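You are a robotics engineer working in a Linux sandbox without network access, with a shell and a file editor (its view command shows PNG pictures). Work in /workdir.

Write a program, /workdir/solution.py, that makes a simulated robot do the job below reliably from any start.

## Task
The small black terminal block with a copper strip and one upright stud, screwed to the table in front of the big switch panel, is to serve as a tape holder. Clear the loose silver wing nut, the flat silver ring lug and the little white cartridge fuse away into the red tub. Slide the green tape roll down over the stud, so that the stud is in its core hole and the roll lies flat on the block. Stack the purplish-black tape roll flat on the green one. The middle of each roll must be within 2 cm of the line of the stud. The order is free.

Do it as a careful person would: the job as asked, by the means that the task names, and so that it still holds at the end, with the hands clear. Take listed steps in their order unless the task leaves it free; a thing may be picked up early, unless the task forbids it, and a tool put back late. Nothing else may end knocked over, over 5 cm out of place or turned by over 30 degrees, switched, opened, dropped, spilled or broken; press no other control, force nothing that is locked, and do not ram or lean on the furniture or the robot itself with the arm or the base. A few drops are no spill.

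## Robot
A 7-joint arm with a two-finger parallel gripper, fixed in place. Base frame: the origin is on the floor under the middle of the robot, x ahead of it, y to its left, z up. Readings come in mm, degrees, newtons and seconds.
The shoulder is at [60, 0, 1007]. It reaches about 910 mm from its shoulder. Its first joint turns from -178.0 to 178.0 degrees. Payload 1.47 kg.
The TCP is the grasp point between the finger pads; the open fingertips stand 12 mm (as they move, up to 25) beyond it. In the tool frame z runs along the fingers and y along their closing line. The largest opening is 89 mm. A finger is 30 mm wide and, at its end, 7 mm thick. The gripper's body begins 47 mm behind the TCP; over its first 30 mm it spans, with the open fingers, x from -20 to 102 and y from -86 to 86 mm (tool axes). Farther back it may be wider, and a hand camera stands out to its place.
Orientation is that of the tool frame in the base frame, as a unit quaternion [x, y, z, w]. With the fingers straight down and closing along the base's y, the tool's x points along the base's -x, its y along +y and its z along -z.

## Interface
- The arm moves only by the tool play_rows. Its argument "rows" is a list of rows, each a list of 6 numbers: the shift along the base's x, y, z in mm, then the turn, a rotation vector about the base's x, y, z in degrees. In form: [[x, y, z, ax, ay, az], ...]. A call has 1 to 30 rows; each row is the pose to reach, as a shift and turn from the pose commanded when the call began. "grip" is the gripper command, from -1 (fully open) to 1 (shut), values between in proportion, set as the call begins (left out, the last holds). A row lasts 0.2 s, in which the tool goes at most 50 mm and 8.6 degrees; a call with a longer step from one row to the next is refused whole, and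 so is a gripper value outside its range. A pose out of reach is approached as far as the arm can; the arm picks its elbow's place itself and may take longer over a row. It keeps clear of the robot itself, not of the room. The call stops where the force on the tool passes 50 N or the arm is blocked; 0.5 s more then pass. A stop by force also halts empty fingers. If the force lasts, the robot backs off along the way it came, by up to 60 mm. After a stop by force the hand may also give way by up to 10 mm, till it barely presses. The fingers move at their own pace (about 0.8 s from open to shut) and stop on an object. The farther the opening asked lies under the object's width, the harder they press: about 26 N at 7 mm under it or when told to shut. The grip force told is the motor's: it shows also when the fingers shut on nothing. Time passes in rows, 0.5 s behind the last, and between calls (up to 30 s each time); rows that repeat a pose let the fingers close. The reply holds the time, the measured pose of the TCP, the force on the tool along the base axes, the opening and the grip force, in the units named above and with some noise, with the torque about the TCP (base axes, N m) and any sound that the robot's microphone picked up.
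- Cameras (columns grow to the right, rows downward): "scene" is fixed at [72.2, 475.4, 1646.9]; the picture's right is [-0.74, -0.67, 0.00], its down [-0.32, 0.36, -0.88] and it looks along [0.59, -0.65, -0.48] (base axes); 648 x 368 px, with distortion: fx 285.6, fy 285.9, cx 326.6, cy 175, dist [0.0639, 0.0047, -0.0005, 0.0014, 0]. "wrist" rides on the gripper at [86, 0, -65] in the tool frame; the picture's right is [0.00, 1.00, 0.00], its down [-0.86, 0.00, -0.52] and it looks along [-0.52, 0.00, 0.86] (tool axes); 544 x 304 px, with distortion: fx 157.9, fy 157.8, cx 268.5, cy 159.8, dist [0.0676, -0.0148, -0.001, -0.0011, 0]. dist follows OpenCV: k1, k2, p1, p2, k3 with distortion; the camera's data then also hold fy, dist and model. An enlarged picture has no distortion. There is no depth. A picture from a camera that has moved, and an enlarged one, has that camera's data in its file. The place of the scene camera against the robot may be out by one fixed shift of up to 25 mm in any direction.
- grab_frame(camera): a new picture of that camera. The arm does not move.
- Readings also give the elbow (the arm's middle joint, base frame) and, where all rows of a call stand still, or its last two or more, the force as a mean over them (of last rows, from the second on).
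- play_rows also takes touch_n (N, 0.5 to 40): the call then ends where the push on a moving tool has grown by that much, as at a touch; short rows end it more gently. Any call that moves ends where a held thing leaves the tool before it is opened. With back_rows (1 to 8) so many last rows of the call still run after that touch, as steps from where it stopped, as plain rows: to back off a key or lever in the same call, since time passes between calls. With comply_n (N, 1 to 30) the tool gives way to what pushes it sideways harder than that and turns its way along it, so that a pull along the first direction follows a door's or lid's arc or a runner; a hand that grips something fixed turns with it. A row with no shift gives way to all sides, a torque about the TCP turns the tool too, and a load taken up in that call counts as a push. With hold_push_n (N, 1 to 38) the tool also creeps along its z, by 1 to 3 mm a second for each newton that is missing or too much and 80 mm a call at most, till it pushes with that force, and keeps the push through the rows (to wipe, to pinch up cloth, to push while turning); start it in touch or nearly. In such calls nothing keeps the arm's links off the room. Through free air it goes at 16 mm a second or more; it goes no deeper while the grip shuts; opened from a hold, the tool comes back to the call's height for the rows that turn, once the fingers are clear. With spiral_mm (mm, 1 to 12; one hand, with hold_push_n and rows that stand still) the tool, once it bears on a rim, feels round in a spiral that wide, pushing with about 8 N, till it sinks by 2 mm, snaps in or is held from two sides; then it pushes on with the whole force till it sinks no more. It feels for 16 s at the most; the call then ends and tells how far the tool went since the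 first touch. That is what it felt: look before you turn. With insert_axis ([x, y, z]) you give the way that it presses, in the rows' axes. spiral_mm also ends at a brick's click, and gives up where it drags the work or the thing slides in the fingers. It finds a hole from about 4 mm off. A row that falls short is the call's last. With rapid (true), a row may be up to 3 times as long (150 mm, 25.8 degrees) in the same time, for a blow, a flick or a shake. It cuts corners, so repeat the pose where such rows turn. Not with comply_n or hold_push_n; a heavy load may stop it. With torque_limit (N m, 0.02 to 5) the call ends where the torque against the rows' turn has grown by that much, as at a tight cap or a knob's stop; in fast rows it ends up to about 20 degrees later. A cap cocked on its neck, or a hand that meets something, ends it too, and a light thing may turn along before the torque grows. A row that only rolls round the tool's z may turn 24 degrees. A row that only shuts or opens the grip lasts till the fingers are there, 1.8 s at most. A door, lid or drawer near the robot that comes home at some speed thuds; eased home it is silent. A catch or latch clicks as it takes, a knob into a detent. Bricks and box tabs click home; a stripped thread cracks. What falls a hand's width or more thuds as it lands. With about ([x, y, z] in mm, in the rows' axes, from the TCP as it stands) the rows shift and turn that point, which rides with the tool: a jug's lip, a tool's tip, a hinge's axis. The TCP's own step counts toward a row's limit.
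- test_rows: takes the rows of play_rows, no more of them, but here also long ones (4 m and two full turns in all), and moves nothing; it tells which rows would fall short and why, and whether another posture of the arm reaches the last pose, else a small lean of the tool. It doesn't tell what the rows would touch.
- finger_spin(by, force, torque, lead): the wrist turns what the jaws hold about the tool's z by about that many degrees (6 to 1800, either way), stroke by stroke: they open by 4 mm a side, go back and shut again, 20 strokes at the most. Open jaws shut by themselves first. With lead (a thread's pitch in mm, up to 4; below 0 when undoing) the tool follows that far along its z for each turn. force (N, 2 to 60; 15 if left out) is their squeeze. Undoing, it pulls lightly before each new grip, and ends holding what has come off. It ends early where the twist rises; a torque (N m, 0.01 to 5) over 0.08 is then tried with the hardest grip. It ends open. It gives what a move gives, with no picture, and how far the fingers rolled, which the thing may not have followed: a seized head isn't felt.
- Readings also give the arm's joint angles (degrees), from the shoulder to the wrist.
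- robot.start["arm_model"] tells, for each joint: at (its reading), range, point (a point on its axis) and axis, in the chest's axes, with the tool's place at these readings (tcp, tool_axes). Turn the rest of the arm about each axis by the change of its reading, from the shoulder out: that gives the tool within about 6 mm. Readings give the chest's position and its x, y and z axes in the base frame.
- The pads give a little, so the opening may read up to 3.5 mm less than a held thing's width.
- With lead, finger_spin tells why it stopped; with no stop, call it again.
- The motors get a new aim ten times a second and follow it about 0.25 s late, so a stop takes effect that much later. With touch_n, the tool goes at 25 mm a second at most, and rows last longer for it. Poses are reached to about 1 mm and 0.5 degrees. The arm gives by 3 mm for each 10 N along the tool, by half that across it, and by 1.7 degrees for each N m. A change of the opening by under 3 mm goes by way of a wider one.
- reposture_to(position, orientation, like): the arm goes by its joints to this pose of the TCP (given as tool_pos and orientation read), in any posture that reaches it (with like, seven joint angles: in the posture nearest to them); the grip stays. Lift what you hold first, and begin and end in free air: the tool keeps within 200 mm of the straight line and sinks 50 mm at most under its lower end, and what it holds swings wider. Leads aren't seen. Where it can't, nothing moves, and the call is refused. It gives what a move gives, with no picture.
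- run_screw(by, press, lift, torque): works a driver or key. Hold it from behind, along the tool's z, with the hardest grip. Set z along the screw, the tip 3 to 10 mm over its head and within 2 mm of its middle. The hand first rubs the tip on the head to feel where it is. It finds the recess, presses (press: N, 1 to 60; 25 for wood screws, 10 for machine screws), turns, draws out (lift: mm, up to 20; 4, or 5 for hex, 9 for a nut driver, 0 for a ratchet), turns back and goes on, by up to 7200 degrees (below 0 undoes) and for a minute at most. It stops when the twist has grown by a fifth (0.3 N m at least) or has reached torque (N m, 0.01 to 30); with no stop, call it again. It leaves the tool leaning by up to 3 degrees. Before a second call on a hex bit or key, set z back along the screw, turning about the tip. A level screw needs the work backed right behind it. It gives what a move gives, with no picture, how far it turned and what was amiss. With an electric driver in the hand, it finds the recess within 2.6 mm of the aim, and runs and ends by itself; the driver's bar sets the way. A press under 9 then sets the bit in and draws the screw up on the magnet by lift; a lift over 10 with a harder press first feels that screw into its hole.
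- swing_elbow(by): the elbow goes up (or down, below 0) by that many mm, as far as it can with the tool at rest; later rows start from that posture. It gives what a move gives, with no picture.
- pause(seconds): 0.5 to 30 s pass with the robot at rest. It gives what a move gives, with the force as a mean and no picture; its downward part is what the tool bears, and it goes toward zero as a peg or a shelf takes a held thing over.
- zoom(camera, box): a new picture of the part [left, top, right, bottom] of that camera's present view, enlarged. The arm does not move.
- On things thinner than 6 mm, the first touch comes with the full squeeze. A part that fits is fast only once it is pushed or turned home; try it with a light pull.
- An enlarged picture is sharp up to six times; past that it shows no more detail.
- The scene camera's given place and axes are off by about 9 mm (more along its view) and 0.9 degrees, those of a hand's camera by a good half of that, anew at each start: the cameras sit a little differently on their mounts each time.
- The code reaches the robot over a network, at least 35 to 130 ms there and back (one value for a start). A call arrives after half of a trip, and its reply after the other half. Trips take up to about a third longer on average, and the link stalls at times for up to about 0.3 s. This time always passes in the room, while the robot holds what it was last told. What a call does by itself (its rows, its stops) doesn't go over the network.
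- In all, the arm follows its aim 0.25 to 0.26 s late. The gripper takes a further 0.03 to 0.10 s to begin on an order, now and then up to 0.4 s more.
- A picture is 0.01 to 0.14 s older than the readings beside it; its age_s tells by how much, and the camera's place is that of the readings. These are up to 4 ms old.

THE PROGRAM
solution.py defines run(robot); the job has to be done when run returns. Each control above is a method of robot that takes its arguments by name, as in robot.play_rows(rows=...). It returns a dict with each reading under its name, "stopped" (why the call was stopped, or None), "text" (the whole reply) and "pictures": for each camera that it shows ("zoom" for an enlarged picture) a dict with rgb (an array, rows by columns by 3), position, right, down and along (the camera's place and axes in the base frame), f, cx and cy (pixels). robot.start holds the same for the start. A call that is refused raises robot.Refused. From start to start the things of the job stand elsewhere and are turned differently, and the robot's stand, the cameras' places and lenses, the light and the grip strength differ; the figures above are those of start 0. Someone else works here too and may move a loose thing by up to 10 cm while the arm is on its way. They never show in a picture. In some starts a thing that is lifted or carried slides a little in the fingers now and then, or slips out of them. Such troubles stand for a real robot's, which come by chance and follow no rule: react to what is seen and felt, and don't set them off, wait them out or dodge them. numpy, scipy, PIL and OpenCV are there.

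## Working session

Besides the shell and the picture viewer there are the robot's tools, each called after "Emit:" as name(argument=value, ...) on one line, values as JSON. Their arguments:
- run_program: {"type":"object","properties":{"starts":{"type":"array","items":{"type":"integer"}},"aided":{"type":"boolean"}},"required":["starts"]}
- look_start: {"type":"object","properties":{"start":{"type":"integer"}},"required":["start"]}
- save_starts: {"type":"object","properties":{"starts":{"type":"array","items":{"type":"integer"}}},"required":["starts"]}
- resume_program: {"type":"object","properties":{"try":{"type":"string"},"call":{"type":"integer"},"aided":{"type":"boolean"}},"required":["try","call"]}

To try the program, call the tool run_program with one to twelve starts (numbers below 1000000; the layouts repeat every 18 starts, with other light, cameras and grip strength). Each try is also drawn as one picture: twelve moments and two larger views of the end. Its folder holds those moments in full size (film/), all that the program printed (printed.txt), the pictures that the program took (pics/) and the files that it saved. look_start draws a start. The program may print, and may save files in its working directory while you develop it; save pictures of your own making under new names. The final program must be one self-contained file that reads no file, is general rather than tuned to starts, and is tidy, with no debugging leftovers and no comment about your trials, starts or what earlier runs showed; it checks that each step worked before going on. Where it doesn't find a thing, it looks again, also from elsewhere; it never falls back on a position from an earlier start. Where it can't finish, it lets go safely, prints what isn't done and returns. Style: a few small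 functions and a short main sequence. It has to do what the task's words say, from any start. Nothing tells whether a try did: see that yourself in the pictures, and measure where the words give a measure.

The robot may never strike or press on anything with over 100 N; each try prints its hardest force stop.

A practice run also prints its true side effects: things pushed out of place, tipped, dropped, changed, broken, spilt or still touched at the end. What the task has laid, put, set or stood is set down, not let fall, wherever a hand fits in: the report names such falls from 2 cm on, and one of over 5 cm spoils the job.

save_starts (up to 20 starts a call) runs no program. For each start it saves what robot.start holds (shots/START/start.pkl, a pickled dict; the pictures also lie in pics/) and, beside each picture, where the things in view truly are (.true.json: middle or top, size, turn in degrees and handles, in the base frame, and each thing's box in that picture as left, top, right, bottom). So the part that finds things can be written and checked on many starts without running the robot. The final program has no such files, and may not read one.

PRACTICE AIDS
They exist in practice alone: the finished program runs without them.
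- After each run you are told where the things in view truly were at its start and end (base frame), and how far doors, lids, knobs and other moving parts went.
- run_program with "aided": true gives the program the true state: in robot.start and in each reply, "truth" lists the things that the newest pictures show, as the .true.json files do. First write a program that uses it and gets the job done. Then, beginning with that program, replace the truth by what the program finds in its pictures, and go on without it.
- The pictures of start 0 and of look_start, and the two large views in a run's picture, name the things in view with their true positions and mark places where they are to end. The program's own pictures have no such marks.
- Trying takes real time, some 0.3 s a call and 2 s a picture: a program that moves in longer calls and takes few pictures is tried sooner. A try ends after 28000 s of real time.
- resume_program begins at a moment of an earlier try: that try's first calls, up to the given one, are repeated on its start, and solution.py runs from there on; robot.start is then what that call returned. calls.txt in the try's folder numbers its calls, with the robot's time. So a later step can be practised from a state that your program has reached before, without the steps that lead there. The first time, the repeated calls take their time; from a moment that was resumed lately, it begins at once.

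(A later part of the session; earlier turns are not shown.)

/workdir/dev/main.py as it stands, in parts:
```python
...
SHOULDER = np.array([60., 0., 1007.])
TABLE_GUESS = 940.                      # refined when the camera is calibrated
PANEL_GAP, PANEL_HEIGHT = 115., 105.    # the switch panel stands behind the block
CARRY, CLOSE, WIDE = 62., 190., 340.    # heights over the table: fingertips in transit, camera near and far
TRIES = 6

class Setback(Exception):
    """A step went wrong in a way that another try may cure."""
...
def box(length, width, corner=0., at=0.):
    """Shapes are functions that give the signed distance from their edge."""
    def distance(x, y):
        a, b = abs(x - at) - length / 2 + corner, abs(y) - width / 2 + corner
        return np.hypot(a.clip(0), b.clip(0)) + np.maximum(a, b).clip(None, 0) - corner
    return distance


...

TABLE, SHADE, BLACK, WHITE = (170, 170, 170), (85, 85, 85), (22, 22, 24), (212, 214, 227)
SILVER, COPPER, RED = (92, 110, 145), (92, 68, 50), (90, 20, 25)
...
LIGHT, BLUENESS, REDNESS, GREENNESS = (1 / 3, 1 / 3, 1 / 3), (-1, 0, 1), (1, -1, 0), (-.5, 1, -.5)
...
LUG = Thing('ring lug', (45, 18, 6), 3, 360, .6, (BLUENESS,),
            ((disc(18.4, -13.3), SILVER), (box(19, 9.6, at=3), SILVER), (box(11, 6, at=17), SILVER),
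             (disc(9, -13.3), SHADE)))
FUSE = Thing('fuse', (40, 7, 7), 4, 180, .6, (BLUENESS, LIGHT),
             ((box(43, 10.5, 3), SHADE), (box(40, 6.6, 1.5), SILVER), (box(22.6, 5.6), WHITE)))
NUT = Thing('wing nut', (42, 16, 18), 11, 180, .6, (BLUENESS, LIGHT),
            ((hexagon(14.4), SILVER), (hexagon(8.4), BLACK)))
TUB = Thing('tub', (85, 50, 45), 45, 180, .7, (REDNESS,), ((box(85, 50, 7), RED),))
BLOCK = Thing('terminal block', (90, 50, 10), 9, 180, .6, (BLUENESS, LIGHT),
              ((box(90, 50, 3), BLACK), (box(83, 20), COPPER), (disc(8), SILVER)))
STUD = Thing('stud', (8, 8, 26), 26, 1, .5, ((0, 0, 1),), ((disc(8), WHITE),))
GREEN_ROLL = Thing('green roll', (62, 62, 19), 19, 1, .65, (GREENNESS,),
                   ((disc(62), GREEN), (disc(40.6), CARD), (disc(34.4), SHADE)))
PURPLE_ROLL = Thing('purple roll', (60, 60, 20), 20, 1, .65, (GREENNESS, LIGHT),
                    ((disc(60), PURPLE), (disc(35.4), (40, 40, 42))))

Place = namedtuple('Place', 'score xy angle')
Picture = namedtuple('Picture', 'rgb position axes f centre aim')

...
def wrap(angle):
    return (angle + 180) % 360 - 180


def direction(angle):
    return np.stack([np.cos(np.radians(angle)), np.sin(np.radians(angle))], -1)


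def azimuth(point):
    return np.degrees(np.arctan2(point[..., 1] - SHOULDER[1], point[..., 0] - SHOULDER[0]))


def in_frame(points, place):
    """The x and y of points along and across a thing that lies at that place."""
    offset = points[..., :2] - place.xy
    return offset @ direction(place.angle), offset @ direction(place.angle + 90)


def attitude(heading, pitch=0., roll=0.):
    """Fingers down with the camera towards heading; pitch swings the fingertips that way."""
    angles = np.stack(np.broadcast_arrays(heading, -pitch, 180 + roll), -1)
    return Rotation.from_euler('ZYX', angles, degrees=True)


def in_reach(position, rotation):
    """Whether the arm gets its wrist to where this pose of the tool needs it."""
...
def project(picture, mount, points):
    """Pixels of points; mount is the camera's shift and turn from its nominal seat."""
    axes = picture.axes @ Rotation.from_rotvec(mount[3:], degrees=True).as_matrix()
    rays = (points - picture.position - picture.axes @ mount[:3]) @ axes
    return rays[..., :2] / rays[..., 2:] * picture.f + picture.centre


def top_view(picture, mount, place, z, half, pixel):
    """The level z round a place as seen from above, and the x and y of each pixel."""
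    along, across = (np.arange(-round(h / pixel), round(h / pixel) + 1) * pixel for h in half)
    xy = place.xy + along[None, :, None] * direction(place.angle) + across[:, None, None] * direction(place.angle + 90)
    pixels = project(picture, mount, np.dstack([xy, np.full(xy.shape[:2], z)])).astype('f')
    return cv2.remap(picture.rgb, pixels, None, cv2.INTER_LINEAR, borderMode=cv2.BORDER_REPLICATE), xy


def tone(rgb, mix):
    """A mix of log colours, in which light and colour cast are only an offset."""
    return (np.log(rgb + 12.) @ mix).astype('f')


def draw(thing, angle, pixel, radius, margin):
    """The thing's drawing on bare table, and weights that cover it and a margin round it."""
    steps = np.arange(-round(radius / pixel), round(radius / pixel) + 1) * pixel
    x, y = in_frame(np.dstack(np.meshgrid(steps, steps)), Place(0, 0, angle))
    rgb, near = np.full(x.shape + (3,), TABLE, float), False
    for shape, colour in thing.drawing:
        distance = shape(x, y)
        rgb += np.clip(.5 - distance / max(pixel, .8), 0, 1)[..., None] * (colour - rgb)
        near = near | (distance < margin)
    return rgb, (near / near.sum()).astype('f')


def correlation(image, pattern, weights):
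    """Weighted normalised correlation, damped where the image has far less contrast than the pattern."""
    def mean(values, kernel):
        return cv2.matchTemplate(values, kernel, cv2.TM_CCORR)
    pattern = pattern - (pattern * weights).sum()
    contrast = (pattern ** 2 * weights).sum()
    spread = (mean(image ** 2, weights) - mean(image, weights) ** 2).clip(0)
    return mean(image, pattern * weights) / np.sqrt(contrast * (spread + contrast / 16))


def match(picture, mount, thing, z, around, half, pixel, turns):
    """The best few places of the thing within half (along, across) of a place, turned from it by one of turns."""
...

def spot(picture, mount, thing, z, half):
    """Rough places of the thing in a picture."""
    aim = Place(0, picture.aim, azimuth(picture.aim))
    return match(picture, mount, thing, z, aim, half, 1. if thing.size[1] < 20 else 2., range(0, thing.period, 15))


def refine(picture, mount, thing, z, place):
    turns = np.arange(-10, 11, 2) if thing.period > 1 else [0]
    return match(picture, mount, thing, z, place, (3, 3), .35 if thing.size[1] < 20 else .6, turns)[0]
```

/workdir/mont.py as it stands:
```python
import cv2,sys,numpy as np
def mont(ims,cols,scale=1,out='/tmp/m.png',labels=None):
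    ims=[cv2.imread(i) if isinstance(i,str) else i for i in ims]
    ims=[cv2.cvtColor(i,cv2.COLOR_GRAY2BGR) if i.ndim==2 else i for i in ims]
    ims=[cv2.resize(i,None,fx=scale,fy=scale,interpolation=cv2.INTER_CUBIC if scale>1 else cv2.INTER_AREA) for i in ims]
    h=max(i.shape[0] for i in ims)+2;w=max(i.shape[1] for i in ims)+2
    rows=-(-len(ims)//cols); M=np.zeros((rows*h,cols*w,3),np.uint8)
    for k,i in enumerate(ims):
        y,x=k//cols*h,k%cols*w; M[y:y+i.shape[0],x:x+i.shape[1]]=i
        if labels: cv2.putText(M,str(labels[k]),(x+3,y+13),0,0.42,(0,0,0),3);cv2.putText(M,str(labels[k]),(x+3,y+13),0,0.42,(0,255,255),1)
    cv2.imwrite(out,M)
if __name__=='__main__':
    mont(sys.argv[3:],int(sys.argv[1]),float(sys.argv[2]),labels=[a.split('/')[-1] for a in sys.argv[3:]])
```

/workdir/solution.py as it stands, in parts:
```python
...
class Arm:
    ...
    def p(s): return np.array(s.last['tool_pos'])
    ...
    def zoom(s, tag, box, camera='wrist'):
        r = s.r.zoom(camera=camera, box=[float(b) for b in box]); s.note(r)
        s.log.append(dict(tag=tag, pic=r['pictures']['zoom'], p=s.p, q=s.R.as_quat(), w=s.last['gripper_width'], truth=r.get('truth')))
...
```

```bash
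cd /workdir/dev; python3 - <<'E'
s=open('main.py').read()
s=s.replace("TABLE, SHADE, BLACK, WHITE = (170, 170, 170),","TABLE, SHADE, BLACK, WHITE = (125, 125, 125),")
s=s.replace("((box(43, 10.5, 3), SHADE), (box(40, 6.6, 1.5), SILVER), (box(22.6, 5.6), WHITE)))","((box(39, 6, 1.5), SILVER), (box(22.6, 6), WHITE)))")
s=s.replace("(42, 16, 18), 11, 180,","(42, 16, 18), 11, 60,")
a=s.index("def draw(");b=s.index("def correlation")
s=s[:a]+'''def draw(thing, angle, pixel, radius, margin):
    """The thing's drawing on bare table, and weights that cover it and a margin round it."""
    steps = np.arange(-round(radius / pixel), round(radius / pixel) + 1) * pixel
    x, y = in_frame(np.dstack(np.meshgrid(steps, steps)), Place(0, 0, angle))
    rgb, weights = np.full(x.shape + (3,), TABLE, float), 0
    for shape, colour in thing.drawing:
        distance = shape(x, y)
        rgb += np.clip(.5 - distance / max(pixel, .8), 0, 1)[..., None] * (colour - rgb)
        weights = np.maximum(weights, 1. * (distance < 0) + (distance < margin))
    return rgb, (weights / weights.sum()).astype('f')


'''+s[b:]
a=s.index("def spot(")
s=s[:a]+'''def refine(picture, mount, thing, z, place):
    turns = range(-8, 9, 2) if thing.period > 1 else [0]
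    return match(picture, mount, thing, z, place, (3, 3), .35 if thing.size[1] < 20 else .6, turns)[0]


def along_wings(picture, mount, z, hub):
    """The nut's place turned to that pair of the hub's flats from which two silver lines stick out."""
    def lines(place):
        blue = tone(top_view(picture, mount, place, z, (19, 4), .5)[0], BLUENESS)
        profiles = blue[:, :19].mean(1), blue[:, -19:].mean(1)
        return sum(p[6:11].mean() - max(p[:3].mean(), p[-3:].mean()) for p in profiles)
    return max((hub._replace(angle=hub.angle + turn) for turn in (0, 60, 120)), key=lines)


# ---------------------------------------------------------------- the arm

class Arm:
    def __init__(self, robot):
        self.robot, self.reading, self.lens = robot, robot.start, robot.start['pictures']['wrist']
        self.camera_seat = self.rotation.inv().apply(self.lens['position'] - self.position)
        self.camera_axes = self.rotation.inv().as_matrix() @ self.axes(self.lens)

    position = property(lambda self: np.array(self.reading['tool_pos']))
    rotation = property(lambda self: Rotation.from_quat(self.reading['orientation']))
    opening = property(lambda self: self.reading['gripper_width'])

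    @staticmethod
    def axes(picture):
        return np.column_stack([picture['right'], picture['down'], picture['along']])

    def unwind(self, z):
        """Takes the posture with the camera outwards, in which the wrist can turn far both ways."""
        heading = float(azimuth(self.position))
        position = [*(SHOULDER[:2] + 380 * direction(heading)), z]
        self.reading = self.robot.reposture_to(position=position, orientation=list(attitude(heading, 20).as_quat()),
                                               like=[heading, 0, 0, 90, 0, 90, 0])

    def move(self, position, rotation=None, step=40., **guard):
        """Goes straight to a pose, turning by way of the outward heading. True if a guarded move touched."""
        def stance(position, rotation):
            *lean, heading = (rotation * attitude(0)).as_euler('XYZ', degrees=True)
            return np.r_[position, lean, azimuth(position) + wrap(heading - azimuth(position))]
        start = stance(self.position, self.rotation)
        end = stance(position, self.rotation if rotation is None else rotation)
        count = int(max(np.linalg.norm((end - start)[:3]) / step, np.linalg.norm((end - start)[3:]) / 6.5)) + 1
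        path = np.vstack([np.linspace(start, end, count + 1)[1:], end])
        for leg in np.array_split(path, len(path) // 27 + 1):
            turns = Rotation.from_euler('XYZ', leg[:, 3:], degrees=True) * attitude(0) * self.rotation.inv()
            rows = np.hstack([leg[:, :3] - self.position, turns.as_rotvec(degrees=True)])
            self.reading = self.robot.play_rows(rows=rows.tolist(), **guard)
            stopped = self.reading['stopped']
            if stopped and guard and 'left the tool' not in stopped:
                return True
            if stopped:
                raise Setback(stopped)
        if np.linalg.norm(self.position - position) > 8:
            raise Setback('a pose is out of reach')
        return False

    def feel_down(self, position):
        """Creeps down to a position or a touch before it, and tells how far above the position it ended."""
        self.move(position, step=2.5, touch_n=3)
        return self.position[2] - position[2]

    def grip(self, opening):
        self.reading = self.robot.play_rows(rows=[[0] * 6], grip=float(np.clip(1 - 2 * opening / OPEN, -1, 1)))

    def photograph(self, camera, rotation, target, half):
        """Brings the camera to a place and enlarges what lies within half of the target."""
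        self.move(camera - rotation.apply(self.camera_seat), rotation)
        centre = self.lens['cx'], self.lens['cy']
        plan = Picture(None, camera, rotation.as_matrix() @ self.camera_axes, self.lens['f'], centre, None, None)
        forward = half * np.r_[direction(rotation.as_euler('ZYX', degrees=True)[0]), 0]
        ends = project(plan, np.zeros(6), np.array([target + forward, target - forward]))
        middle, size = ends.mean(0), np.ptp(ends[:, 1]) / 2
        frame = np.clip([middle - size, middle + size], 0, self.lens['rgb'].shape[1::-1])
        shot = self.robot.zoom(camera='wrist', box=frame.ravel().tolist())['pictures']['zoom']
        seat = self.axes(shot) @ self.camera_axes.T @ self.camera_seat
        return Picture(shot['rgb'], self.position + seat, self.axes(shot), shot['f'], (shot['cx'], shot['cy']),
                       target[:2], half)


# ---------------------------------------------------------------- finding things

class Table:
    """The table's height, the places of the things on it, and the ways to find them."""

    def __init__(self, arm):
        self.arm, self.z, self.mount = arm, TABLE_GUESS, np.zeros(6)
        self.places, self.failed_fingers = {}, []

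    def distance(self, thing, points):
        """How far points lie outside a thing's outline."""
        length, width, _ = thing.size
        return box(length, width, width / 2 if length == width else 3)(*in_frame(points, self.places[thing]))

    def past_panel(self, points):
        """How far points lie beyond the front of the switch panel."""
        block = self.places[BLOCK]
        return in_frame(points, block)[1] * -np.sign(in_frame(SHOULDER, block)[1]) - PANEL_GAP

    def support(self, thing, xy):
        """The height of what the thing rests on when it is at xy."""
        below = [other for other in (BLOCK, GREEN_ROLL) if other in self.places and thing not in (other, BLOCK)]
        return self.z + sum(other.size[2] for other in below if self.distance(other, xy) < 0)

    def look(self, xy, height, half):
        """A picture from straight above xy."""
        camera = np.r_[xy, self.z + height]
        for pitch in range(20, 50, 5):
            rotation = attitude(azimuth(xy), pitch)
            if in_reach(camera - rotation.apply(self.arm.camera_seat), rotation):
                break
        else:
            camera[:2] -= 80 * direction(azimuth(xy))
        return self.arm.photograph(camera, rotation, np.r_[xy, self.z], half)

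    def survey(self):
        """Pictures of all that is in reach."""
        fan = np.linspace(-96, 96, 7) * (-1 if azimuth(self.arm.position) > 0 else 1)
        stations = [(410, angle) for angle in fan] + [(670, angle) for angle in fan[::-1]]
        return [self.look(SHOULDER[:2] + radius * direction(angle), WIDE, 185) for radius, angle in stations]

    def rate(self, thing, place):
        """The place with its score lowered where a look-alike is likelier than the thing."""
        if np.linalg.norm(place.xy - SHOULDER[:2]) > 860 or BLOCK in self.places and self.past_panel(place.xy) > 0:
            return place._replace(score=0)
        if thing in GRIPS and any(self.distance(other, place.xy) < 0 for other in self.places if other not in GRIPS):
            return place._replace(score=place.score - .2)
        return place

    def sightings(self, thing, pictures):
        """Rough places where the thing may be, the likeliest first."""
        found = []
        for picture in pictures:
            z = self.support(thing, picture.aim) if picture.half < 100 else self.z
            found += match(picture, self.mount, thing, z + thing.face, Place(0, picture.aim, azimuth(picture.aim)),
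                           np.multiply((.9, 1.4), picture.half), 1.25 if thing in GRIPS else 2.5,
                           range(0, thing.period, 10))
        return sorted((self.rate(thing, place) for place in found), key=lambda place: -place.score)

    def inspect(self, thing, xy):
        """The exact place of the thing if it lies near xy, else None."""
        for _ in range(3):
            self.picture = self.look(xy, CLOSE, 65)
            z = self.support(thing, xy) + thing.face
            place = self.sightings(thing, [self.picture])[0]
            place = self.rate(thing, refine(self.picture, self.mount, thing, z, place))
            centred = np.linalg.norm(place.xy - xy) < 12
            if place.score < thing.sure - (0 if centred else .15):
                return None
            if centred:
                self.places[thing] = along_wings(self.picture, self.mount, z + 3, place) if thing is NUT else place
                return self.places[thing]
            xy = place.xy

    def guesses(self, thing):
        """Where to look for a thing: where it last was, round about there, then anywhere."""
        def likely(pictures):
            return [place.xy for place in self.sightings(thing, pictures)[:5] if place.score > thing.sure - .2]
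        last = self.places.pop(thing, None)
        if last:
            yield last.xy
            yield from likely([self.look(last.xy, WIDE, 185)])
        yield from likely(self.survey())

    def locate(self, thing):
        for xy in self.guesses(thing):
            if self.inspect(thing, xy):
                return self.places[thing]
        raise Setback(f'the {thing.name} is not to be seen')

    def calibrate(self):
        """Finds the camera's true seat, the stud and the table's height from four views of the stud's top."""
        block = self.locate(BLOCK)
        top, outward = np.r_[block.xy, self.z + STUD.face], azimuth(block.xy)
        views = []
        for turn, back, height, lean in ((0, 0, 200, 20), (80, 80, 200, 20), (0, 150, 220, 35), (-80, 80, 200, 20)):
            rotation = attitude(outward, lean) * Rotation.from_euler('z', -turn, degrees=True)
            camera = np.r_[block.xy - back * direction(outward), self.z + height]
            picture = self.arm.photograph(camera, rotation, top, 50)
            seen = match(picture, np.zeros(6), STUD, top[2], block, (16, 16), .25, [0])[0]
            views.append((picture, project(picture, np.zeros(6), np.r_[seen.xy, top[2]])))

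        def misfit(x):
            errors = [(project(picture, x[:6], x[6:]) - pixel) / picture.f * 200 for picture, pixel in views]
            return np.r_[np.ravel(errors) / .25, x[:3] / 4, x[3:6] / .35, (x[8] - top[2]) / 3]
        fit = least_squares(misfit, np.r_[np.zeros(6), top])
        if abs(fit.fun).max() > 5:
            raise Setback('the views of the stud disagree')
        self.mount, self.z = fit.x[:6], fit.x[8] - STUD.face
        self.places[BLOCK] = block._replace(xy=fit.x[6:8])

    def explore(self):
        self.arm.unwind(self.z + WIDE - 100)
        pictures = self.survey()
        self.places = {BLOCK: self.sightings(BLOCK, pictures)[0]}
        self.calibrate()
        for thing in (TUB, GREEN_ROLL, PURPLE_ROLL, LUG, FUSE, NUT):
            self.places[thing] = self.sightings(thing, pictures)[0]

    def tub_contents(self):
        """The area on the tub's floor that is not red."""
        tub = self.locate(TUB)
        red = tone(top_view(self.picture, self.mount, tub, self.z + 8, (38, 21), .5)[0], REDNESS)
        return (cv2.blur(red, (3, 3)) < .55 * np.median(red)).sum() / 4


# ---------------------------------------------------------------- choosing poses of the hand

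def finger_points(opening):
    """Points on the fingers, in tool axes from the middle between the fingertips."""
    pad, back = np.linspace(-15, 15, 5), (-8.5, 0, 8.5)
    rows = (pad, 0, 0), (pad, 7, 0), (back, 13, 9), (pad, 7, 34), (back, 13, 34)
    return np.array([(x, side * (opening / 2 + out), -up) for side in (-1, 1) for xs, out, up in rows for x in xs])


def hand_points(opening):
    """The fingers' points with those under the knuckles, the camera and the back of the hand."""
    knuckle = 58 + opening / 3
    corners = (-15, knuckle, 62), (15, knuckle, 62), (75, 45, 86), (102, 45, 86), (-45, 30, 100)
    return np.vstack([finger_points(opening), [(x, side * y, -up) for side in (-1, 1) for x, y, up in corners]])


def turned(rotations, points):
    return np.einsum('nij,pj->npi', rotations.as_matrix(), points)


def crowding(table, points, spared):
    """For each set of points, how deep it reaches into the known things, with a margin."""
    heights = points[..., 2] - table.z
    depths = [np.minimum(5 - table.distance(thing, points), thing.size[2] + 5 - heights)
              for thing in table.places if thing is not spared]
    depths.append(np.minimum(table.past_panel(points), PANEL_HEIGHT - heights))
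    return sum(depth.max(1).clip(0) for depth in depths)


def choose(table, thing, tips, rotations, costs, opening):
    """The cheapest of several poses of the fingertips that is in reach and clear of other things."""
    positions = tips - rotations.apply([0, 0, fingertip(thing)])
    wrist_turns = abs(wrap(rotations.as_euler('ZYX', degrees=True)[:, 0] - azimuth(tips)))
    fits = (wrist_turns < 140) & in_reach(positions, rotations) & in_reach(positions + [0, 0, CARRY], rotations)
    if not fits.any():
        raise Setback(f'the {thing.name} is out of reach')
    points = tips[:, None] + turned(rotations, hand_points(opening))
    costs = costs + .03 * wrist_turns + 5 * crowding(table, points, thing)
    for finger in table.failed_fingers:
        for side in (-1, 1):
            fingers = tips + rotations.apply([0, side * opening / 2, 0])
            costs = costs + 12 * np.exp(-np.linalg.norm(fingers[:, :2] - finger, axis=1) / 12)
    best = int(np.argmin(np.where(fits, costs, np.inf)))
    return best, positions[best], rotations[best]


def fingertip(thing):
    """How far the fingertips stand beyond the TCP when they hold the thing."""
    return 21. if thing in ROLLS else 25.1


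def part_grasps(table, part, place):
    """Grasps with a leaning hand, so that the low corners of the pads come to one of the part's grip spots."""
    grip = GRIPS[part]
    flip, skew, pitch, roll, spot = np.array(list(product(
        (0, 180), range(-24, 25, 8), (-25, -20, -15, 15, 20, 25, 30, 35), range(-10, 11, 5), grip.spots))).T
    heading = place.angle + flip + skew
    xy = place.xy + spot[:, None] * direction(place.angle) + grip.lead * np.sign(pitch)[:, None] * direction(heading)
    costs = .2 * abs(pitch) + 1.2 * abs(roll) + .5 * abs(skew) + .1 * abs(spot)
    return xy, attitude(heading, pitch, roll), costs, grip.width + 11 + .3 * abs(skew)


def roll_grasps(table, roll, place):
    """Grasps round a roll, leaning as far as the hand must lean to reach the stud."""
    heading, pitch = np.array(list(product(range(0, 360, 10), (10, 15, 20, 25, 30)))).T
    stud = table.places[BLOCK].xy
    at_stud = attitude(azimuth(stud), pitch)
    reaches = in_reach(np.r_[stud, table.z + CARRY + 8] - at_stud.apply([0, 0, fingertip(roll)]), at_stud)
    costs = .2 * pitch + np.where(reaches, 0, 1000)
    return np.tile(place.xy, (len(pitch), 1)), attitude(heading, pitch), costs, np.full(len(pitch), 82.)


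def tub_entry(table, tub, load, opening):
    """The pose in which fingers and load hang in the middle of the tub, just over what may lie in it."""
    flip, pitch, roll = np.array(list(product((0, 180), range(-25, 31, 5), range(-12, 13, 3)))).T
    rotations = attitude(tub.angle + flip, pitch, roll)
    points = turned(rotations, np.vstack([load, finger_points(opening)]))
    along, across = in_frame(points, Place(0, 0, tub.angle))
    room = np.minimum(40 - np.ptp(along, axis=1) / 2, 23 - np.ptp(across, axis=1) / 2)
    xy = tub.xy - sum((span.max(1) + span.min(1))[:, None] / 2 * direction(tub.angle + turn)
                      for span, turn in ((along, 0), (across, 90)))
    tips = np.c_[xy, table.z + 12 - points[..., 2].min(1)]
    costs = 4 * (6 - room).clip(0) + .3 * np.ptp(points[:, :len(load), 2], axis=1) + .3 * abs(roll)
    return choose(table, TUB, tips, rotations, costs, opening)[1:]


# ---------------------------------------------------------------- the steps

Hold = namedtuple('Hold', 'thing position rotation opening')
UP = np.array([0., 0., 1.])


def pick_up(table, thing):
    """Grips the thing and lifts it. Returns its corners in tool axes from the fingertips."""
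    arm, place = table.arm, table.locate(thing)
    xy, rotations, costs, openings = (roll_grasps if thing in ROLLS else part_grasps)(table, thing, place)
    support, gap = table.support(thing, place.xy), 3 if thing in ROLLS else 0
    tips = np.c_[xy, support + gap - turned(rotations, finger_points(openings.min()))[..., 2].min(1)]
    best, position, rotation = choose(table, thing, tips, rotations, costs, openings.min())
    arm.move(position + CARRY * UP, rotation)
    arm.grip(openings[best])
    height = arm.feel_down(position - (0 if thing in ROLLS else 5) * UP) + position[2] * 0
    blocked = arm.position[2] - position[2] > 4
    if not blocked:
        arm.grip(0)
    width = thing.size[1] if thing in ROLLS else GRIPS[thing].width
    if blocked or not .6 * width < arm.opening < width + 5:
        table.failed_fingers += [(tips[best] + rotation.apply([0, side * openings[best] / 2, 0]))[:2] for side in (-1, 1)]
        arm.grip(openings[best])
        raise Setback(f'the fingers did not get hold of the {thing.name}')
    table.hold = Hold(thing, arm.position, rotation, openings[best])
    arm.move(position + CARRY * UP, step=12)
    middle = rotation.inv().apply(np.r_[place.xy, support] - tips[best]) * [1, 0, 1]
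    return middle + rotation.inv().apply(np.outer([-.5, .5], np.r_[thing.size[0] * direction(rotation.as_euler('ZYX', degrees=True)[0]), 0]))


def let_go(table, opening):
    """Opens the fingers and draws them up."""
    table.arm.grip(opening)
    table.hold = None
    rise(table)
    table.arm.grip(OPEN)


def rise(table):
    position = table.arm.position
    table.arm.move(np.r_[position[:2], max(position[2], table.z + CARRY + 35)], step=15)


def recover(table):
    """After a setback: notes where a thing has slipped out, or sets it back down, and frees the hand."""
    arm, hold = table.arm, table.hold
    if hold and arm.opening < 1:
        table.places[hold.thing] = Place(0, (arm.position + arm.rotation.apply([0, 0, 25]))[:2], 0)
    elif hold:
        rise(table)
        arm.move(hold.position + CARRY * UP, hold.rotation)
        arm.feel_down(hold.position)
    let_go(table, hold.opening if hold and arm.opening >= 1 else arm.opening)


def stow(table, part):
    """Sets a part down in the tub."""
    arm = table.arm
    before = table.contents.setdefault(part, table.tub_contents())
    load = pick_up(table, part)
    tub = table.locate(TUB)
    opening = arm.opening + 6
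    position, rotation = tub_entry(table, tub, load, opening)
    arm.move(position + (CARRY - 10) * UP, rotation)
    if arm.feel_down(position) > 11:
        raise Setback(f'the {part.name} did not go down into the tub')
    let_go(table, opening)
    del table.places[part]
    if table.tub_contents() < before + 30:
        raise Setback(f'the {part.name} does not show in the tub')


def seated(table, roll):
    stud = table.places[BLOCK].xy
    place = table.inspect(roll, stud)
    return place is not None and np.linalg.norm(place.xy - stud) < 7


def stack(table, roll):
    """Sets a roll down flat, with its middle on the line of the stud."""
    arm, stud = table.arm, table.places[BLOCK].xy
    pick_up(table, roll)
    hold = table.hold
    rotation = attitude(azimuth(stud), -hold.rotation.as_euler('ZYX', degrees=True)[1])
    lift = table.support(roll, stud) - table.support(roll, table.places[roll].xy)
    position = np.r_[stud - rotation.apply([0, 0, fingertip(roll)])[:2], hold.position[2] + lift]
    arm.move(np.r_[position[:2], arm.position[2]], rotation)
    if not 1 < arm.feel_down(position - 6 * UP) < 17:
        raise Setback(f'the {roll.name} did not come down on its seat')
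    table.places[roll] = Place(0, stud, 0)
    let_go(table, hold.opening)
    if not seated(table, roll):
        raise Setback(f'the {roll.name} is off the line of the stud')


def persist(table, step, *arguments):
    """Tries a step until it works. False if it never does."""
    for _ in range(TRIES):
        try:
            step(table, *arguments)
            return True
        except (Setback, table.arm.robot.Refused) as setback:
            print('Setback:', setback)
            recover(table)
    return False


def run(robot):
    table = Table(Arm(robot))
    table.hold, table.contents = None, {}
    jobs = [(stow, LUG), (stow, FUSE), (stow, NUT), (stack, GREEN_ROLL), (stack, PURPLE_ROLL)]
    if persist(table, Table.explore):
        jobs = [job for job in jobs if not persist(table, *job)]
    for step, thing in jobs:
        print(f'Not done: {step.__name__} the {thing.name}')
'''
s=s.replace("Picture = namedtuple('Picture', 'rgb position axes f centre aim')","""Picture = namedtuple('Picture', 'rgb position axes f centre aim half')""")
s=s.replace("Place = namedtuple('Place'","""ROLLS = GREEN_ROLL, PURPLE_ROLL

# Parts are gripped where they are narrow, so that the fingers fit into the tub: the lug by its barrel, the nut by a
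# wing. spots: places along the part; lead: how far the pads' middle lies past the spot, the way the hand leans
Grip = namedtuple('Grip', 'width spots lead')
GRIPS = {LUG: Grip(6.4, (19,), 10), FUSE: Grip(7, (-10, 0, 10), 10), NUT: Grip(3, (-25, 25), 0)}

Place = namedtuple('Place'""")
s=s.replace("TRIES = 6","OPEN = 89.\nTRIES = 6")
open('main.py','w').write(s)
E
cat > hooks.py <<'E'


# ======== development hooks
import pickle, time, traceback
np.set_printoptions(precision=1, suppress=True, linewidth=200)
TN = {'ring lug': 'ring lug', 'fuse': 'cartridge fuse', 'wing nut': 'wing nut', 'tub': 'dead cell tub', 'terminal block': 'terminal post', 'green roll': 'insulating tape', 'purple roll': 'tape roll'}
LOG, TRUTH, LINES = [], {}, []
def say(*a): LINES.append(' '.join(str(x) for x in a))
class Spy:
    def __init__(s, r): s.r, s.start, s.Refused, s.n = r, r.start, r.Refused, 0
    def __getattr__(s, name):
        def call(**k):
            out = getattr(s.r, name)(**k); s.n += 1
            for t in out.get('truth', []): TRUTH[t['name']] = t
            s.truth = out.get('truth')
            if out.get('stopped') and 'by as much as was asked' not in out['stopped']: say('   !! call', s.n, out['stopped'][:80], out.get('tool_pos'))
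            snd = [l for l in out.get('text', '').split('\n') if 'sound' in l or 'hear' in l]
            if snd: say('   ~~ call', s.n, snd)
            return out
        return call
def hook(owner, name, after):
    f = owner[name] if isinstance(owner, dict) else getattr(owner, name)
    def g(*a, **k):
        r = f(*a, **k); after(r, *a, **k); return r
    owner.__setitem__(name, g) if isinstance(owner, dict) else setattr(owner, name, g)
def err(th, p):
    t = TRUTH.get(TN[th.name])
    if not t or p is None: return ''
    per = 180 if th is NUT else th.period
    return 'err %s %.0f z%s tilt%s' % (p.xy - t['centre'][:2], wrap((p.angle - t['yaw'] - 90 * (th is TUB)) * 360 / per) * per / 360, t['centre'][2], t.get('tilt'))
hook(Arm, 'photograph', lambda r, a, *x: LOG.append(dict(pic=r._asdict(), truth=a.robot.truth, call=a.robot.n, w=a.opening)))
def _ins(r, t, th, xy):
    LOG[-1].update(thing=th.name, place=r and tuple(r), mount=t.mount, z=t.z)
    say('  [%d p%d] inspect' % (t.arm.robot.n, len(LOG) - 1), th.name, xy, '->', r and ('%.2f' % r.score, str(r.xy), round(float(r.angle))), err(th, r))
hook(Table, 'inspect', _ins)
hook(Table, 'calibrate', lambda r, t: say('calib', t.mount, 'z %.1f' % t.z, err(BLOCK, t.places[BLOCK])))
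def _sg(r, t, th, ps):
    if ps[0].half > 100:
        o = next((p for p in r if np.linalg.norm(p.xy - r[0].xy) > 30), r[-1])
        say('  sight', len(ps), th.name, '%.2f' % r[0].score, r[0].xy, err(th, r[0]), 'next %.2f' % o.score, o.xy)
hook(Table, 'sightings', _sg)
hook(Table, 'tub_contents', lambda r, t: (say('  contents', r), LOG[-1].update(contents=r)))
hook(Arm, 'feel_down', lambda r, a, p: say('  [%d] feel %.1f' % (a.robot.n, r), a.position - p, 'w', a.opening))
hook(Arm, 'grip', lambda r, a, w: w == 0 and say('  shut', a.opening, a.reading['grip_force'], a.position))
hook(globals(), 'choose', lambda r, t, th, tips, rot, costs, o: say('  choose', th.name, tips[r[0]], 'hpr', r[2].as_euler('ZYX', degrees=True) * [1, -1, 1], 'az %.0f' % azimuth(r[1]), 'cost %.1f' % costs[r[0]], 'crowd %.1f' % crowding(t, (tips[r[0]] + r[2].apply(hand_points(o)))[None], th)[0]))
_run, _print = run, print
def print(*a): say(*a); _print(*a)
def run(robot):
    t0 = time.process_time()
    try: _run(Spy(robot))
    except Exception: print(traceback.format_exc())
    say('cpu %.0f' % (time.process_time() - t0))
    open('trace.txt', 'w').write('\n'.join(LINES) + '\n'); pickle.dump(LOG, open('log.pkl', 'wb'))
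E
cat main.py hooks.py > ../solution.py; python3 -c "import main"
```

```text
(no output)
```

Emit:
run_program(starts=[0], aided=true)

```text
start 0: the program ran to its end; ended at 638 s after 458 calls; force stops 0; side effects: none; picture: runs/010_start0/film.png
truly, at the start (base frame, mm): wing nut middle [495.0, -14.0, 949.0], turned 114.0 degrees; dead cell tub middle [483.0, -314.0, 962.0], turned 42.0 degrees; ring lug middle [581.0, -188.0, 943.0], turned 60.0 degrees; cartridge fuse middle [667.0, -39.0, 943.0], turned -35.0 degrees; insulating tape middle [585.0, -24.0, 949.0], turned -33.0 degrees; terminal post middle [740.0, 0.0, 953.0], turned -90.0 degrees; tape roll middle [475.0, -141.0, 950.0], turned -77.0 degrees
truly, at the end (base frame, mm): wing nut middle [495.0, -14.0, 949.0], turned 114.0 degrees; dead cell tub middle [483.0, -314.0, 962.0], turned 41.0 degrees; insulating tape middle [737.0, 0.0, 964.0], turned -33.0 degrees; terminal post middle [740.0, 0.0, 953.0], turned -90.0 degrees; tape roll middle [738.0, -1.0, 984.0], turned -57.0 degrees; machine screw middle [722.0, -154.0, 948.0], turned -102.0 degrees; machine screw middle [755.0, -154.0, 948.0], turned -82.0 degrees; screw tray middle [740.0, -180.0, 951.0], turned -90.0 degrees; machine screw middle [724.0, -196.0, 948.0], turned -92.0 degrees; machine screw middle [757.0, -196.0, 948.0], turned -72.0 degrees; main switch middle [920.0, -25.0, 1028.0], turned to 0.0 degrees (shut 0.0, open 90.0); blower switch middle [909.0, -160.0, 1020.0], turned to -15.0 degrees (shut -15.0, open 15.0); AA cell middle [717.0, -320.0, 951.0], turned -90.0 degrees; AA cell middle [740.0, -320.0, 951.0], turned -90.0 degrees; cell tray middle [740.0, -320.0, 951.0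], turned -90.0 degrees; AA cell middle [763.0, -320.0, 951.0], turned -90.0 degrees
truly, parts that move: main switch turns from 0 (shut) to 90 (open) degrees: 0 at the start, 0 to 0 on the way, 0 at the end; nav lamp switch turns from -15 (shut) to 15 (open) degrees: -15 at the start, -15 to -15 on the way, -15 at the end; blower switch turns from -15 (shut) to 15 (open) degrees: -15 at the start, -15 to -15 on the way, -15 at the end; test key slides from 0 (shut) to 3 (open) mm: -0 at the start, -0 to -0 on the way, -0 at the end; top tool cabinet drawer slides from 0 (shut) to 375 (open) mm: 0 at the start, 0 to 0 on the way, 0 at the end; second tool cabinet drawer slides from 0 (shut) to 375 (open) mm: 0 at the start, 0 to 0 on the way, 0 at the end
Setback: the tub is not to be seen
Setback: the tub is not to be seen
Setback: a pose is out of reach
Setback: a pose is out of reach
Setback: a pose is out of reach
Setback: a pose is out of reach
Setback: a pose is out of reach
Setback: a pose is out of reach
Setback: a pose is out of reach
Setback: a pose is out of reach
Setback: a pose is out of reach
Setback: a pose is out of reach
Not done: stow the fuse
Not done: stow the wing nut
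```

```bash
cd /workdir; cat runs/010_start0/trace.txt
```

```text
  sight 14 terminal block 0.84 [740.    7.5] err [0.  7.5] 0 z953.0 tilt0 next 0.48 [239.9 489. ]
  [31 p14] inspect terminal block [740.    7.5] -> ('0.80', '[741.3   6.9]', 91) err [1.3 6.9] 1 z953.0 tilt0
calib [ 6.4  1.2 -1.4  0.1  0.1 -0. ] z 937.5 err [0.6 0.1] 1 z953.0 tilt0
  sight 14 tub 0.73 [ 481.9 -310.8] err [-1.1  3.2] -4 z962.0 tilt0 next 0.51 [738.2 273.4]
  sight 14 green roll 0.94 [585.  -22.5] err [0.  1.5] 0 z949.0 tilt0 next 0.34 [315.3 529.1]
  sight 14 purple roll 0.88 [ 476.9 -139.6] err [1.9 1.4] 0 z950.0 tilt0 next 0.47 [ 489.3 -327.2]
  sight 14 ring lug 0.86 [ 582.3 -187.8] err [1.3 0.2] -2 z943.0 tilt0 next 0.55 [526.6 420.5]
  sight 14 fuse 0.78 [667.5 -37.5] err [0.5 1.5] -5 z943.0 tilt0 next 0.62 [400.2 252.7]
  sight 14 wing nut 0.77 [495.  -12.5] err [0.  1.5] 66 z949.0 tilt0 next 0.62 [ 577.5 -193.8]
  [41 p19] inspect tub [ 481.9 -310.8] -> ('0.81', '[ 483.7 -314.8]', 132) err [ 0.7 -0.8] -0 z962.0 tilt0
  contents 0.0
  [43 p20] inspect ring lug [ 582.3 -187.8] -> ('0.86', '[ 581.8 -188.5]', 60) err [ 0.8 -0.5] 0 z943.0 tilt0
  choose ring lug [ 596.2 -163.4  941.4] hpr [ 60.2  15.  180. ] az -18 cost 4.9 crowd 0.0
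  [47] feel 7.9 [-0.5 -0.3  7.9] w 17.0
  shut 6.0 25.0 [ 592.5 -169.3  968.5]
  [51 p21] inspect tub [ 483.7 -314.8] -> ('0.87', '[ 483.7 -314.8]', 131) err [ 0.7 -0.8] -1 z962.0 tilt0
  choose tub [ 495.9 -328.6  953.4] hpr [ -48.6   15.  -180. ] az -37 cost 8.0 crowd 0.0
  [53] feel -0.5 [-0.8 -0.1 -0.5] w 6.0
  [58 p22] inspect tub [ 483.7 -314.8] -> ('0.72', '[ 483.7 -314.8]', 131) err [ 0.7 -0.8] 0 z962.0 tilt0
  contents 507.5
  [60 p23] inspect tub [ 483.7 -314.8] -> ('0.71', '[ 483.7 -314.8]', 131) err [ 0.7 -0.8] 0 z962.0 tilt0
  contents 508.5
  [62 p24] inspect fuse [667.5 -37.5] -> ('0.86', '[668.  -39.1]', 144) err [ 1.  -0.1] -1 z943.0 tilt0
  choose fuse [676.1 -44.9 941.4] hpr [ -35.5   15.  -180. ] az -4 cost 3.0 crowd 0.0
  [66] feel 7.7 [-0.1 -0.7  7.7] w 17.7
  shut 6.4 25.5 [669.9 -41.1 968.1]
  [70 p25] inspect tub [ 483.7 -314.8] -> ('0.71', '[ 483.3 -315.2]', 131) err [ 0.3 -1.2] 0 z962.0 tilt0
  choose tub [ 488.4 -321.   953.4] hpr [ -48.6   15.  -180. ] az -37 cost 8.8 crowd 0.0
  [72] feel -0.0 [ 0.7  2.  -0. ] w 5.9
  [77 p26] inspect tub [ 483.3 -315.2] -> None 
  sight 1 tub 0.56 [ 483.3 -315.2] err [ 0.3 -1.2] 2 z962.0 tilt0 next 0.31 [ 732.6 -260.8]
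  [81 p28] inspect tub [ 483.3 -315.2] -> None 
  sight 14 tub 0.53 [ 506.3 -321.9] err [23.3 -7.9] 75 z962.0 tilt0 next 0.51 [738.2 273.4]
  [111 p43] inspect tub [ 506.3 -321.9] -> None 
  [113 p44] inspect tub [738.2 273.4] -> None 
Setback: the tub is not to be seen
  sight 14 tub 0.51 [738.2 273.4] err [255.2 587.4] 51 z962.0 tilt0 next 0.45 [567.5 112.5]
  [146 p59] inspect tub [738.2 273.4] -> None 
Setback: the tub is not to be seen
Setback: a pose is out of reach
Setback: a pose is out of reach
Setback: a pose is out of reach
Setback: a pose is out of reach
Setback: a pose is out of reach
Setback: a pose is out of reach
Setback: a pose is out of reach
Setback: a pose is out of reach
Setback: a pose is out of reach
Setback: a pose is out of reach
  [431 p180] inspect green roll [585.  -22.5] -> ('0.96', '[586.2 -24.5]', -2) err [ 1.2 -0.5] -0 z949.0 tilt0
  choose green roll [586.2 -24.5 943.1] hpr [  0.  10. 180.] az -3 cost 2.0 crowd 0.0
  [434] feel 0.8 [1.6 2.  0.8] w 82.1
  shut 61.6 25.4 [584.3 -22.5 964.8]
  [438] feel 11.2 [-0.8  0.2 11.2] w 61.6
  [443 p181] inspect green roll [740.6   0.1] -> ('0.89', '[738.1   0.7]', 0) err [1.1 0.7] 0 z964.0 tilt0
  [445 p182] inspect purple roll [ 476.9 -139.6] -> ('0.89', '[ 476.3 -141.4]', -19) err [ 1.3 -0.4] 0 z950.0 tilt0
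  choose purple roll [ 476.3 -141.4  943.1] hpr [ -20.   10. -180.] az -19 cost 2.0 crowd 0.0
  [449] feel -0.6 [-0.4  0.3 -0.6] w 81.9
  shut 60.0 26.1 [ 472.4 -139.9  963.5]
  [453] feel 10.9 [-2.5 -0.9 10.9] w 60.0
  [458 p183] inspect purple roll [740.6   0.1] -> ('0.75', '[738.7  -0.5]', 0) err [0.7 0.5] 0 z984.0 tilt0
Not done: stow the fuse
Not done: stow the wing nut
cpu 9
```

```bash
cd /workdir; sed -n 140,175p runs/010_start0/calls.txt | cut -c1-200; python3 -c "
import json;print(json.load(open('shots/0/pics/000_scene.true.json')))" | cut -c1-1500; ls runs/010_start0 runs/010_start0/film
```

```text
140 217.5 s zoom
141 220.9 s play_rows
142 221.0 s zoom
143 223.6 s play_rows
144 223.7 s zoom
145 228.8 s play_rows
146 228.9 s zoom
147 229.8 s play_rows
148 230.8 s play_rows
149 231.7 s play_rows
150 236.1 s play_rows
151 236.2 s zoom
152 238.7 s play_rows
153 238.8 s zoom
154 240.9 s play_rows
155 241.0 s zoom
156 243.0 s play_rows
157 243.1 s zoom
158 245.1 s play_rows
159 245.2 s zoom
160 247.4 s play_rows
161 247.5 s zoom
162 249.4 s play_rows
163 249.6 s zoom
164 251.8 s play_rows
165 251.9 s zoom
166 254.6 s play_rows
167 254.7 s zoom
168 257.3 s play_rows
169 257.4 s zoom
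170 260.0 s play_rows
171 260.1 s zoom
172 262.9 s play_rows
173 263.0 s zoom
174 265.0 s play_rows
175 265.8 s play_rows
{'time_s': 0.0, 'things': [{'name': 'wing nut', 'centre': [495.0, -14.0, 949.0], 'size': [42.0, 16.0, 18.0], 'yaw': 114.0, 'tilt': 0, 'foot_top_z': [940.0, 958.0], 'box': [330, 273, 335, 284]}, {'name': 'dead cell tub', 'centre': [483.0, -314.0, 962.0], 'size': [50.0, 85.0, 45.0], 'yaw': 42.0, 'tilt': 0, 'foot_top_z': [940.0, 985.0], 'box': [377, 218, 395, 242]}, {'name': 'ring lug', 'centre': [581.0, -188.0, 943.0], 'size': [45.0, 18.0, 6.0], 'yaw': 60.0, 'tilt': 0, 'foot_top_z': [940.0, 946.0], 'box': [339, 237, 350, 242]}, {'name': 'cartridge fuse', 'centre': [667.0, -39.0, 943.0], 'size': [40.0, 7.0, 7.0], 'yaw': -35.0, 'tilt': 0, 'foot_top_z': [940.0, 947.0], 'box': [297, 246, 301, 255]}, {'name': 'insulating tape', 'centre': [585.0, -24.0, 949.0], 'size': [62.0, 62.0, 19.0], 'yaw': -33.0, 'tilt': 0, 'foot_top_z': [940.0, 959.0], 'box': [304, 254, 323, 272]}, {'name': 'terminal post', 'centre': [740.0, 0.0, 953.0], 'size': [90.0, 50.0, 26.0], 'yaw': -90.0, 'tilt': 0, 'foot_top_z': [940.0, 966.0], 'box': [263, 237, 291, 257]}, {'name': 'tape roll', 'centre': [475.0, -141.0, 950.0], 'size': [60.0, 57.0, 20.0], 'yaw': -77.0, 'tilt': 0, 'foot_top_z': [940.0, 960.0], 'box': [352, 251, 370, 268]}]}
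runs/010_start0:
calls.txt
film
film.png
log.pkl
pics
printed.txt
solution.py
trace.txt

runs/010_start0/film:
00_0s.png
01_25s.png
02_51s.png
03_95s.png
04_123s.png
05_160s.png
06_201s.png
07_249s.png
08_308s.png
09_426s.png
10_529s.png
11_638s.png
```

View /workdir/runs/010_start0/film.png

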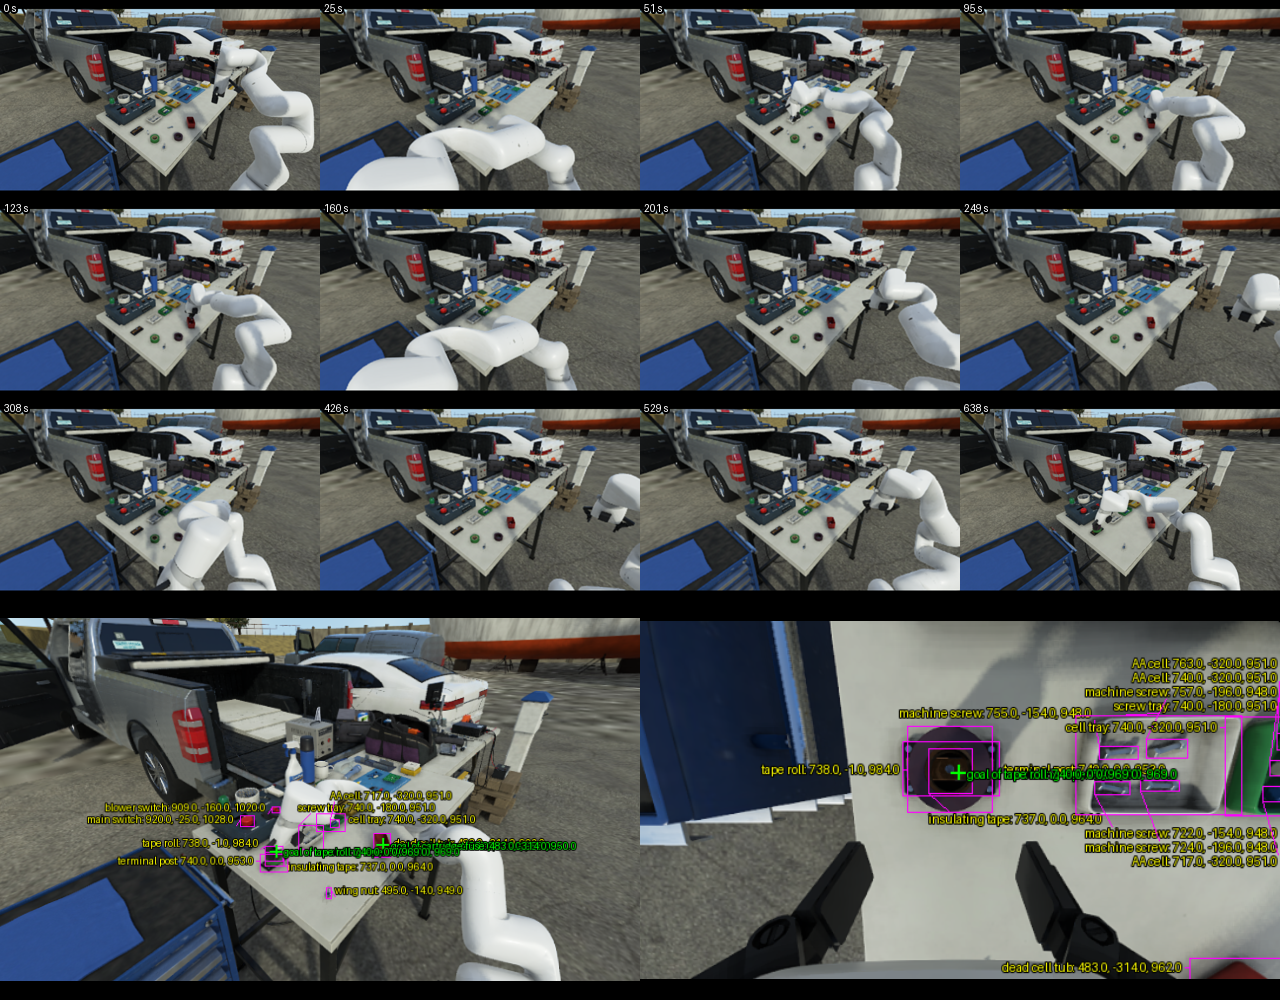

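```bash
cd /workdir/dev; cat > pv.py <<'E'
import sys,pickle;sys.path.insert(0,'/workdir')
from mont import mont
L=pickle.load(open(sys.argv[1]+'/log.pkl','rb')); ids=[int(a) for a in sys.argv[4:]]
mont([L[i]['pic']['rgb'][...,::-1].copy() for i in ids],int(sys.argv[2]),float(sys.argv[3]),labels=['%d %s'%(i,L[i].get('thing','')) for i in ids])
E
python3 pv.py ../runs/010_start0 3 1 16 17 18 21 22 26 181 183 25
```

```text
(no output)
```

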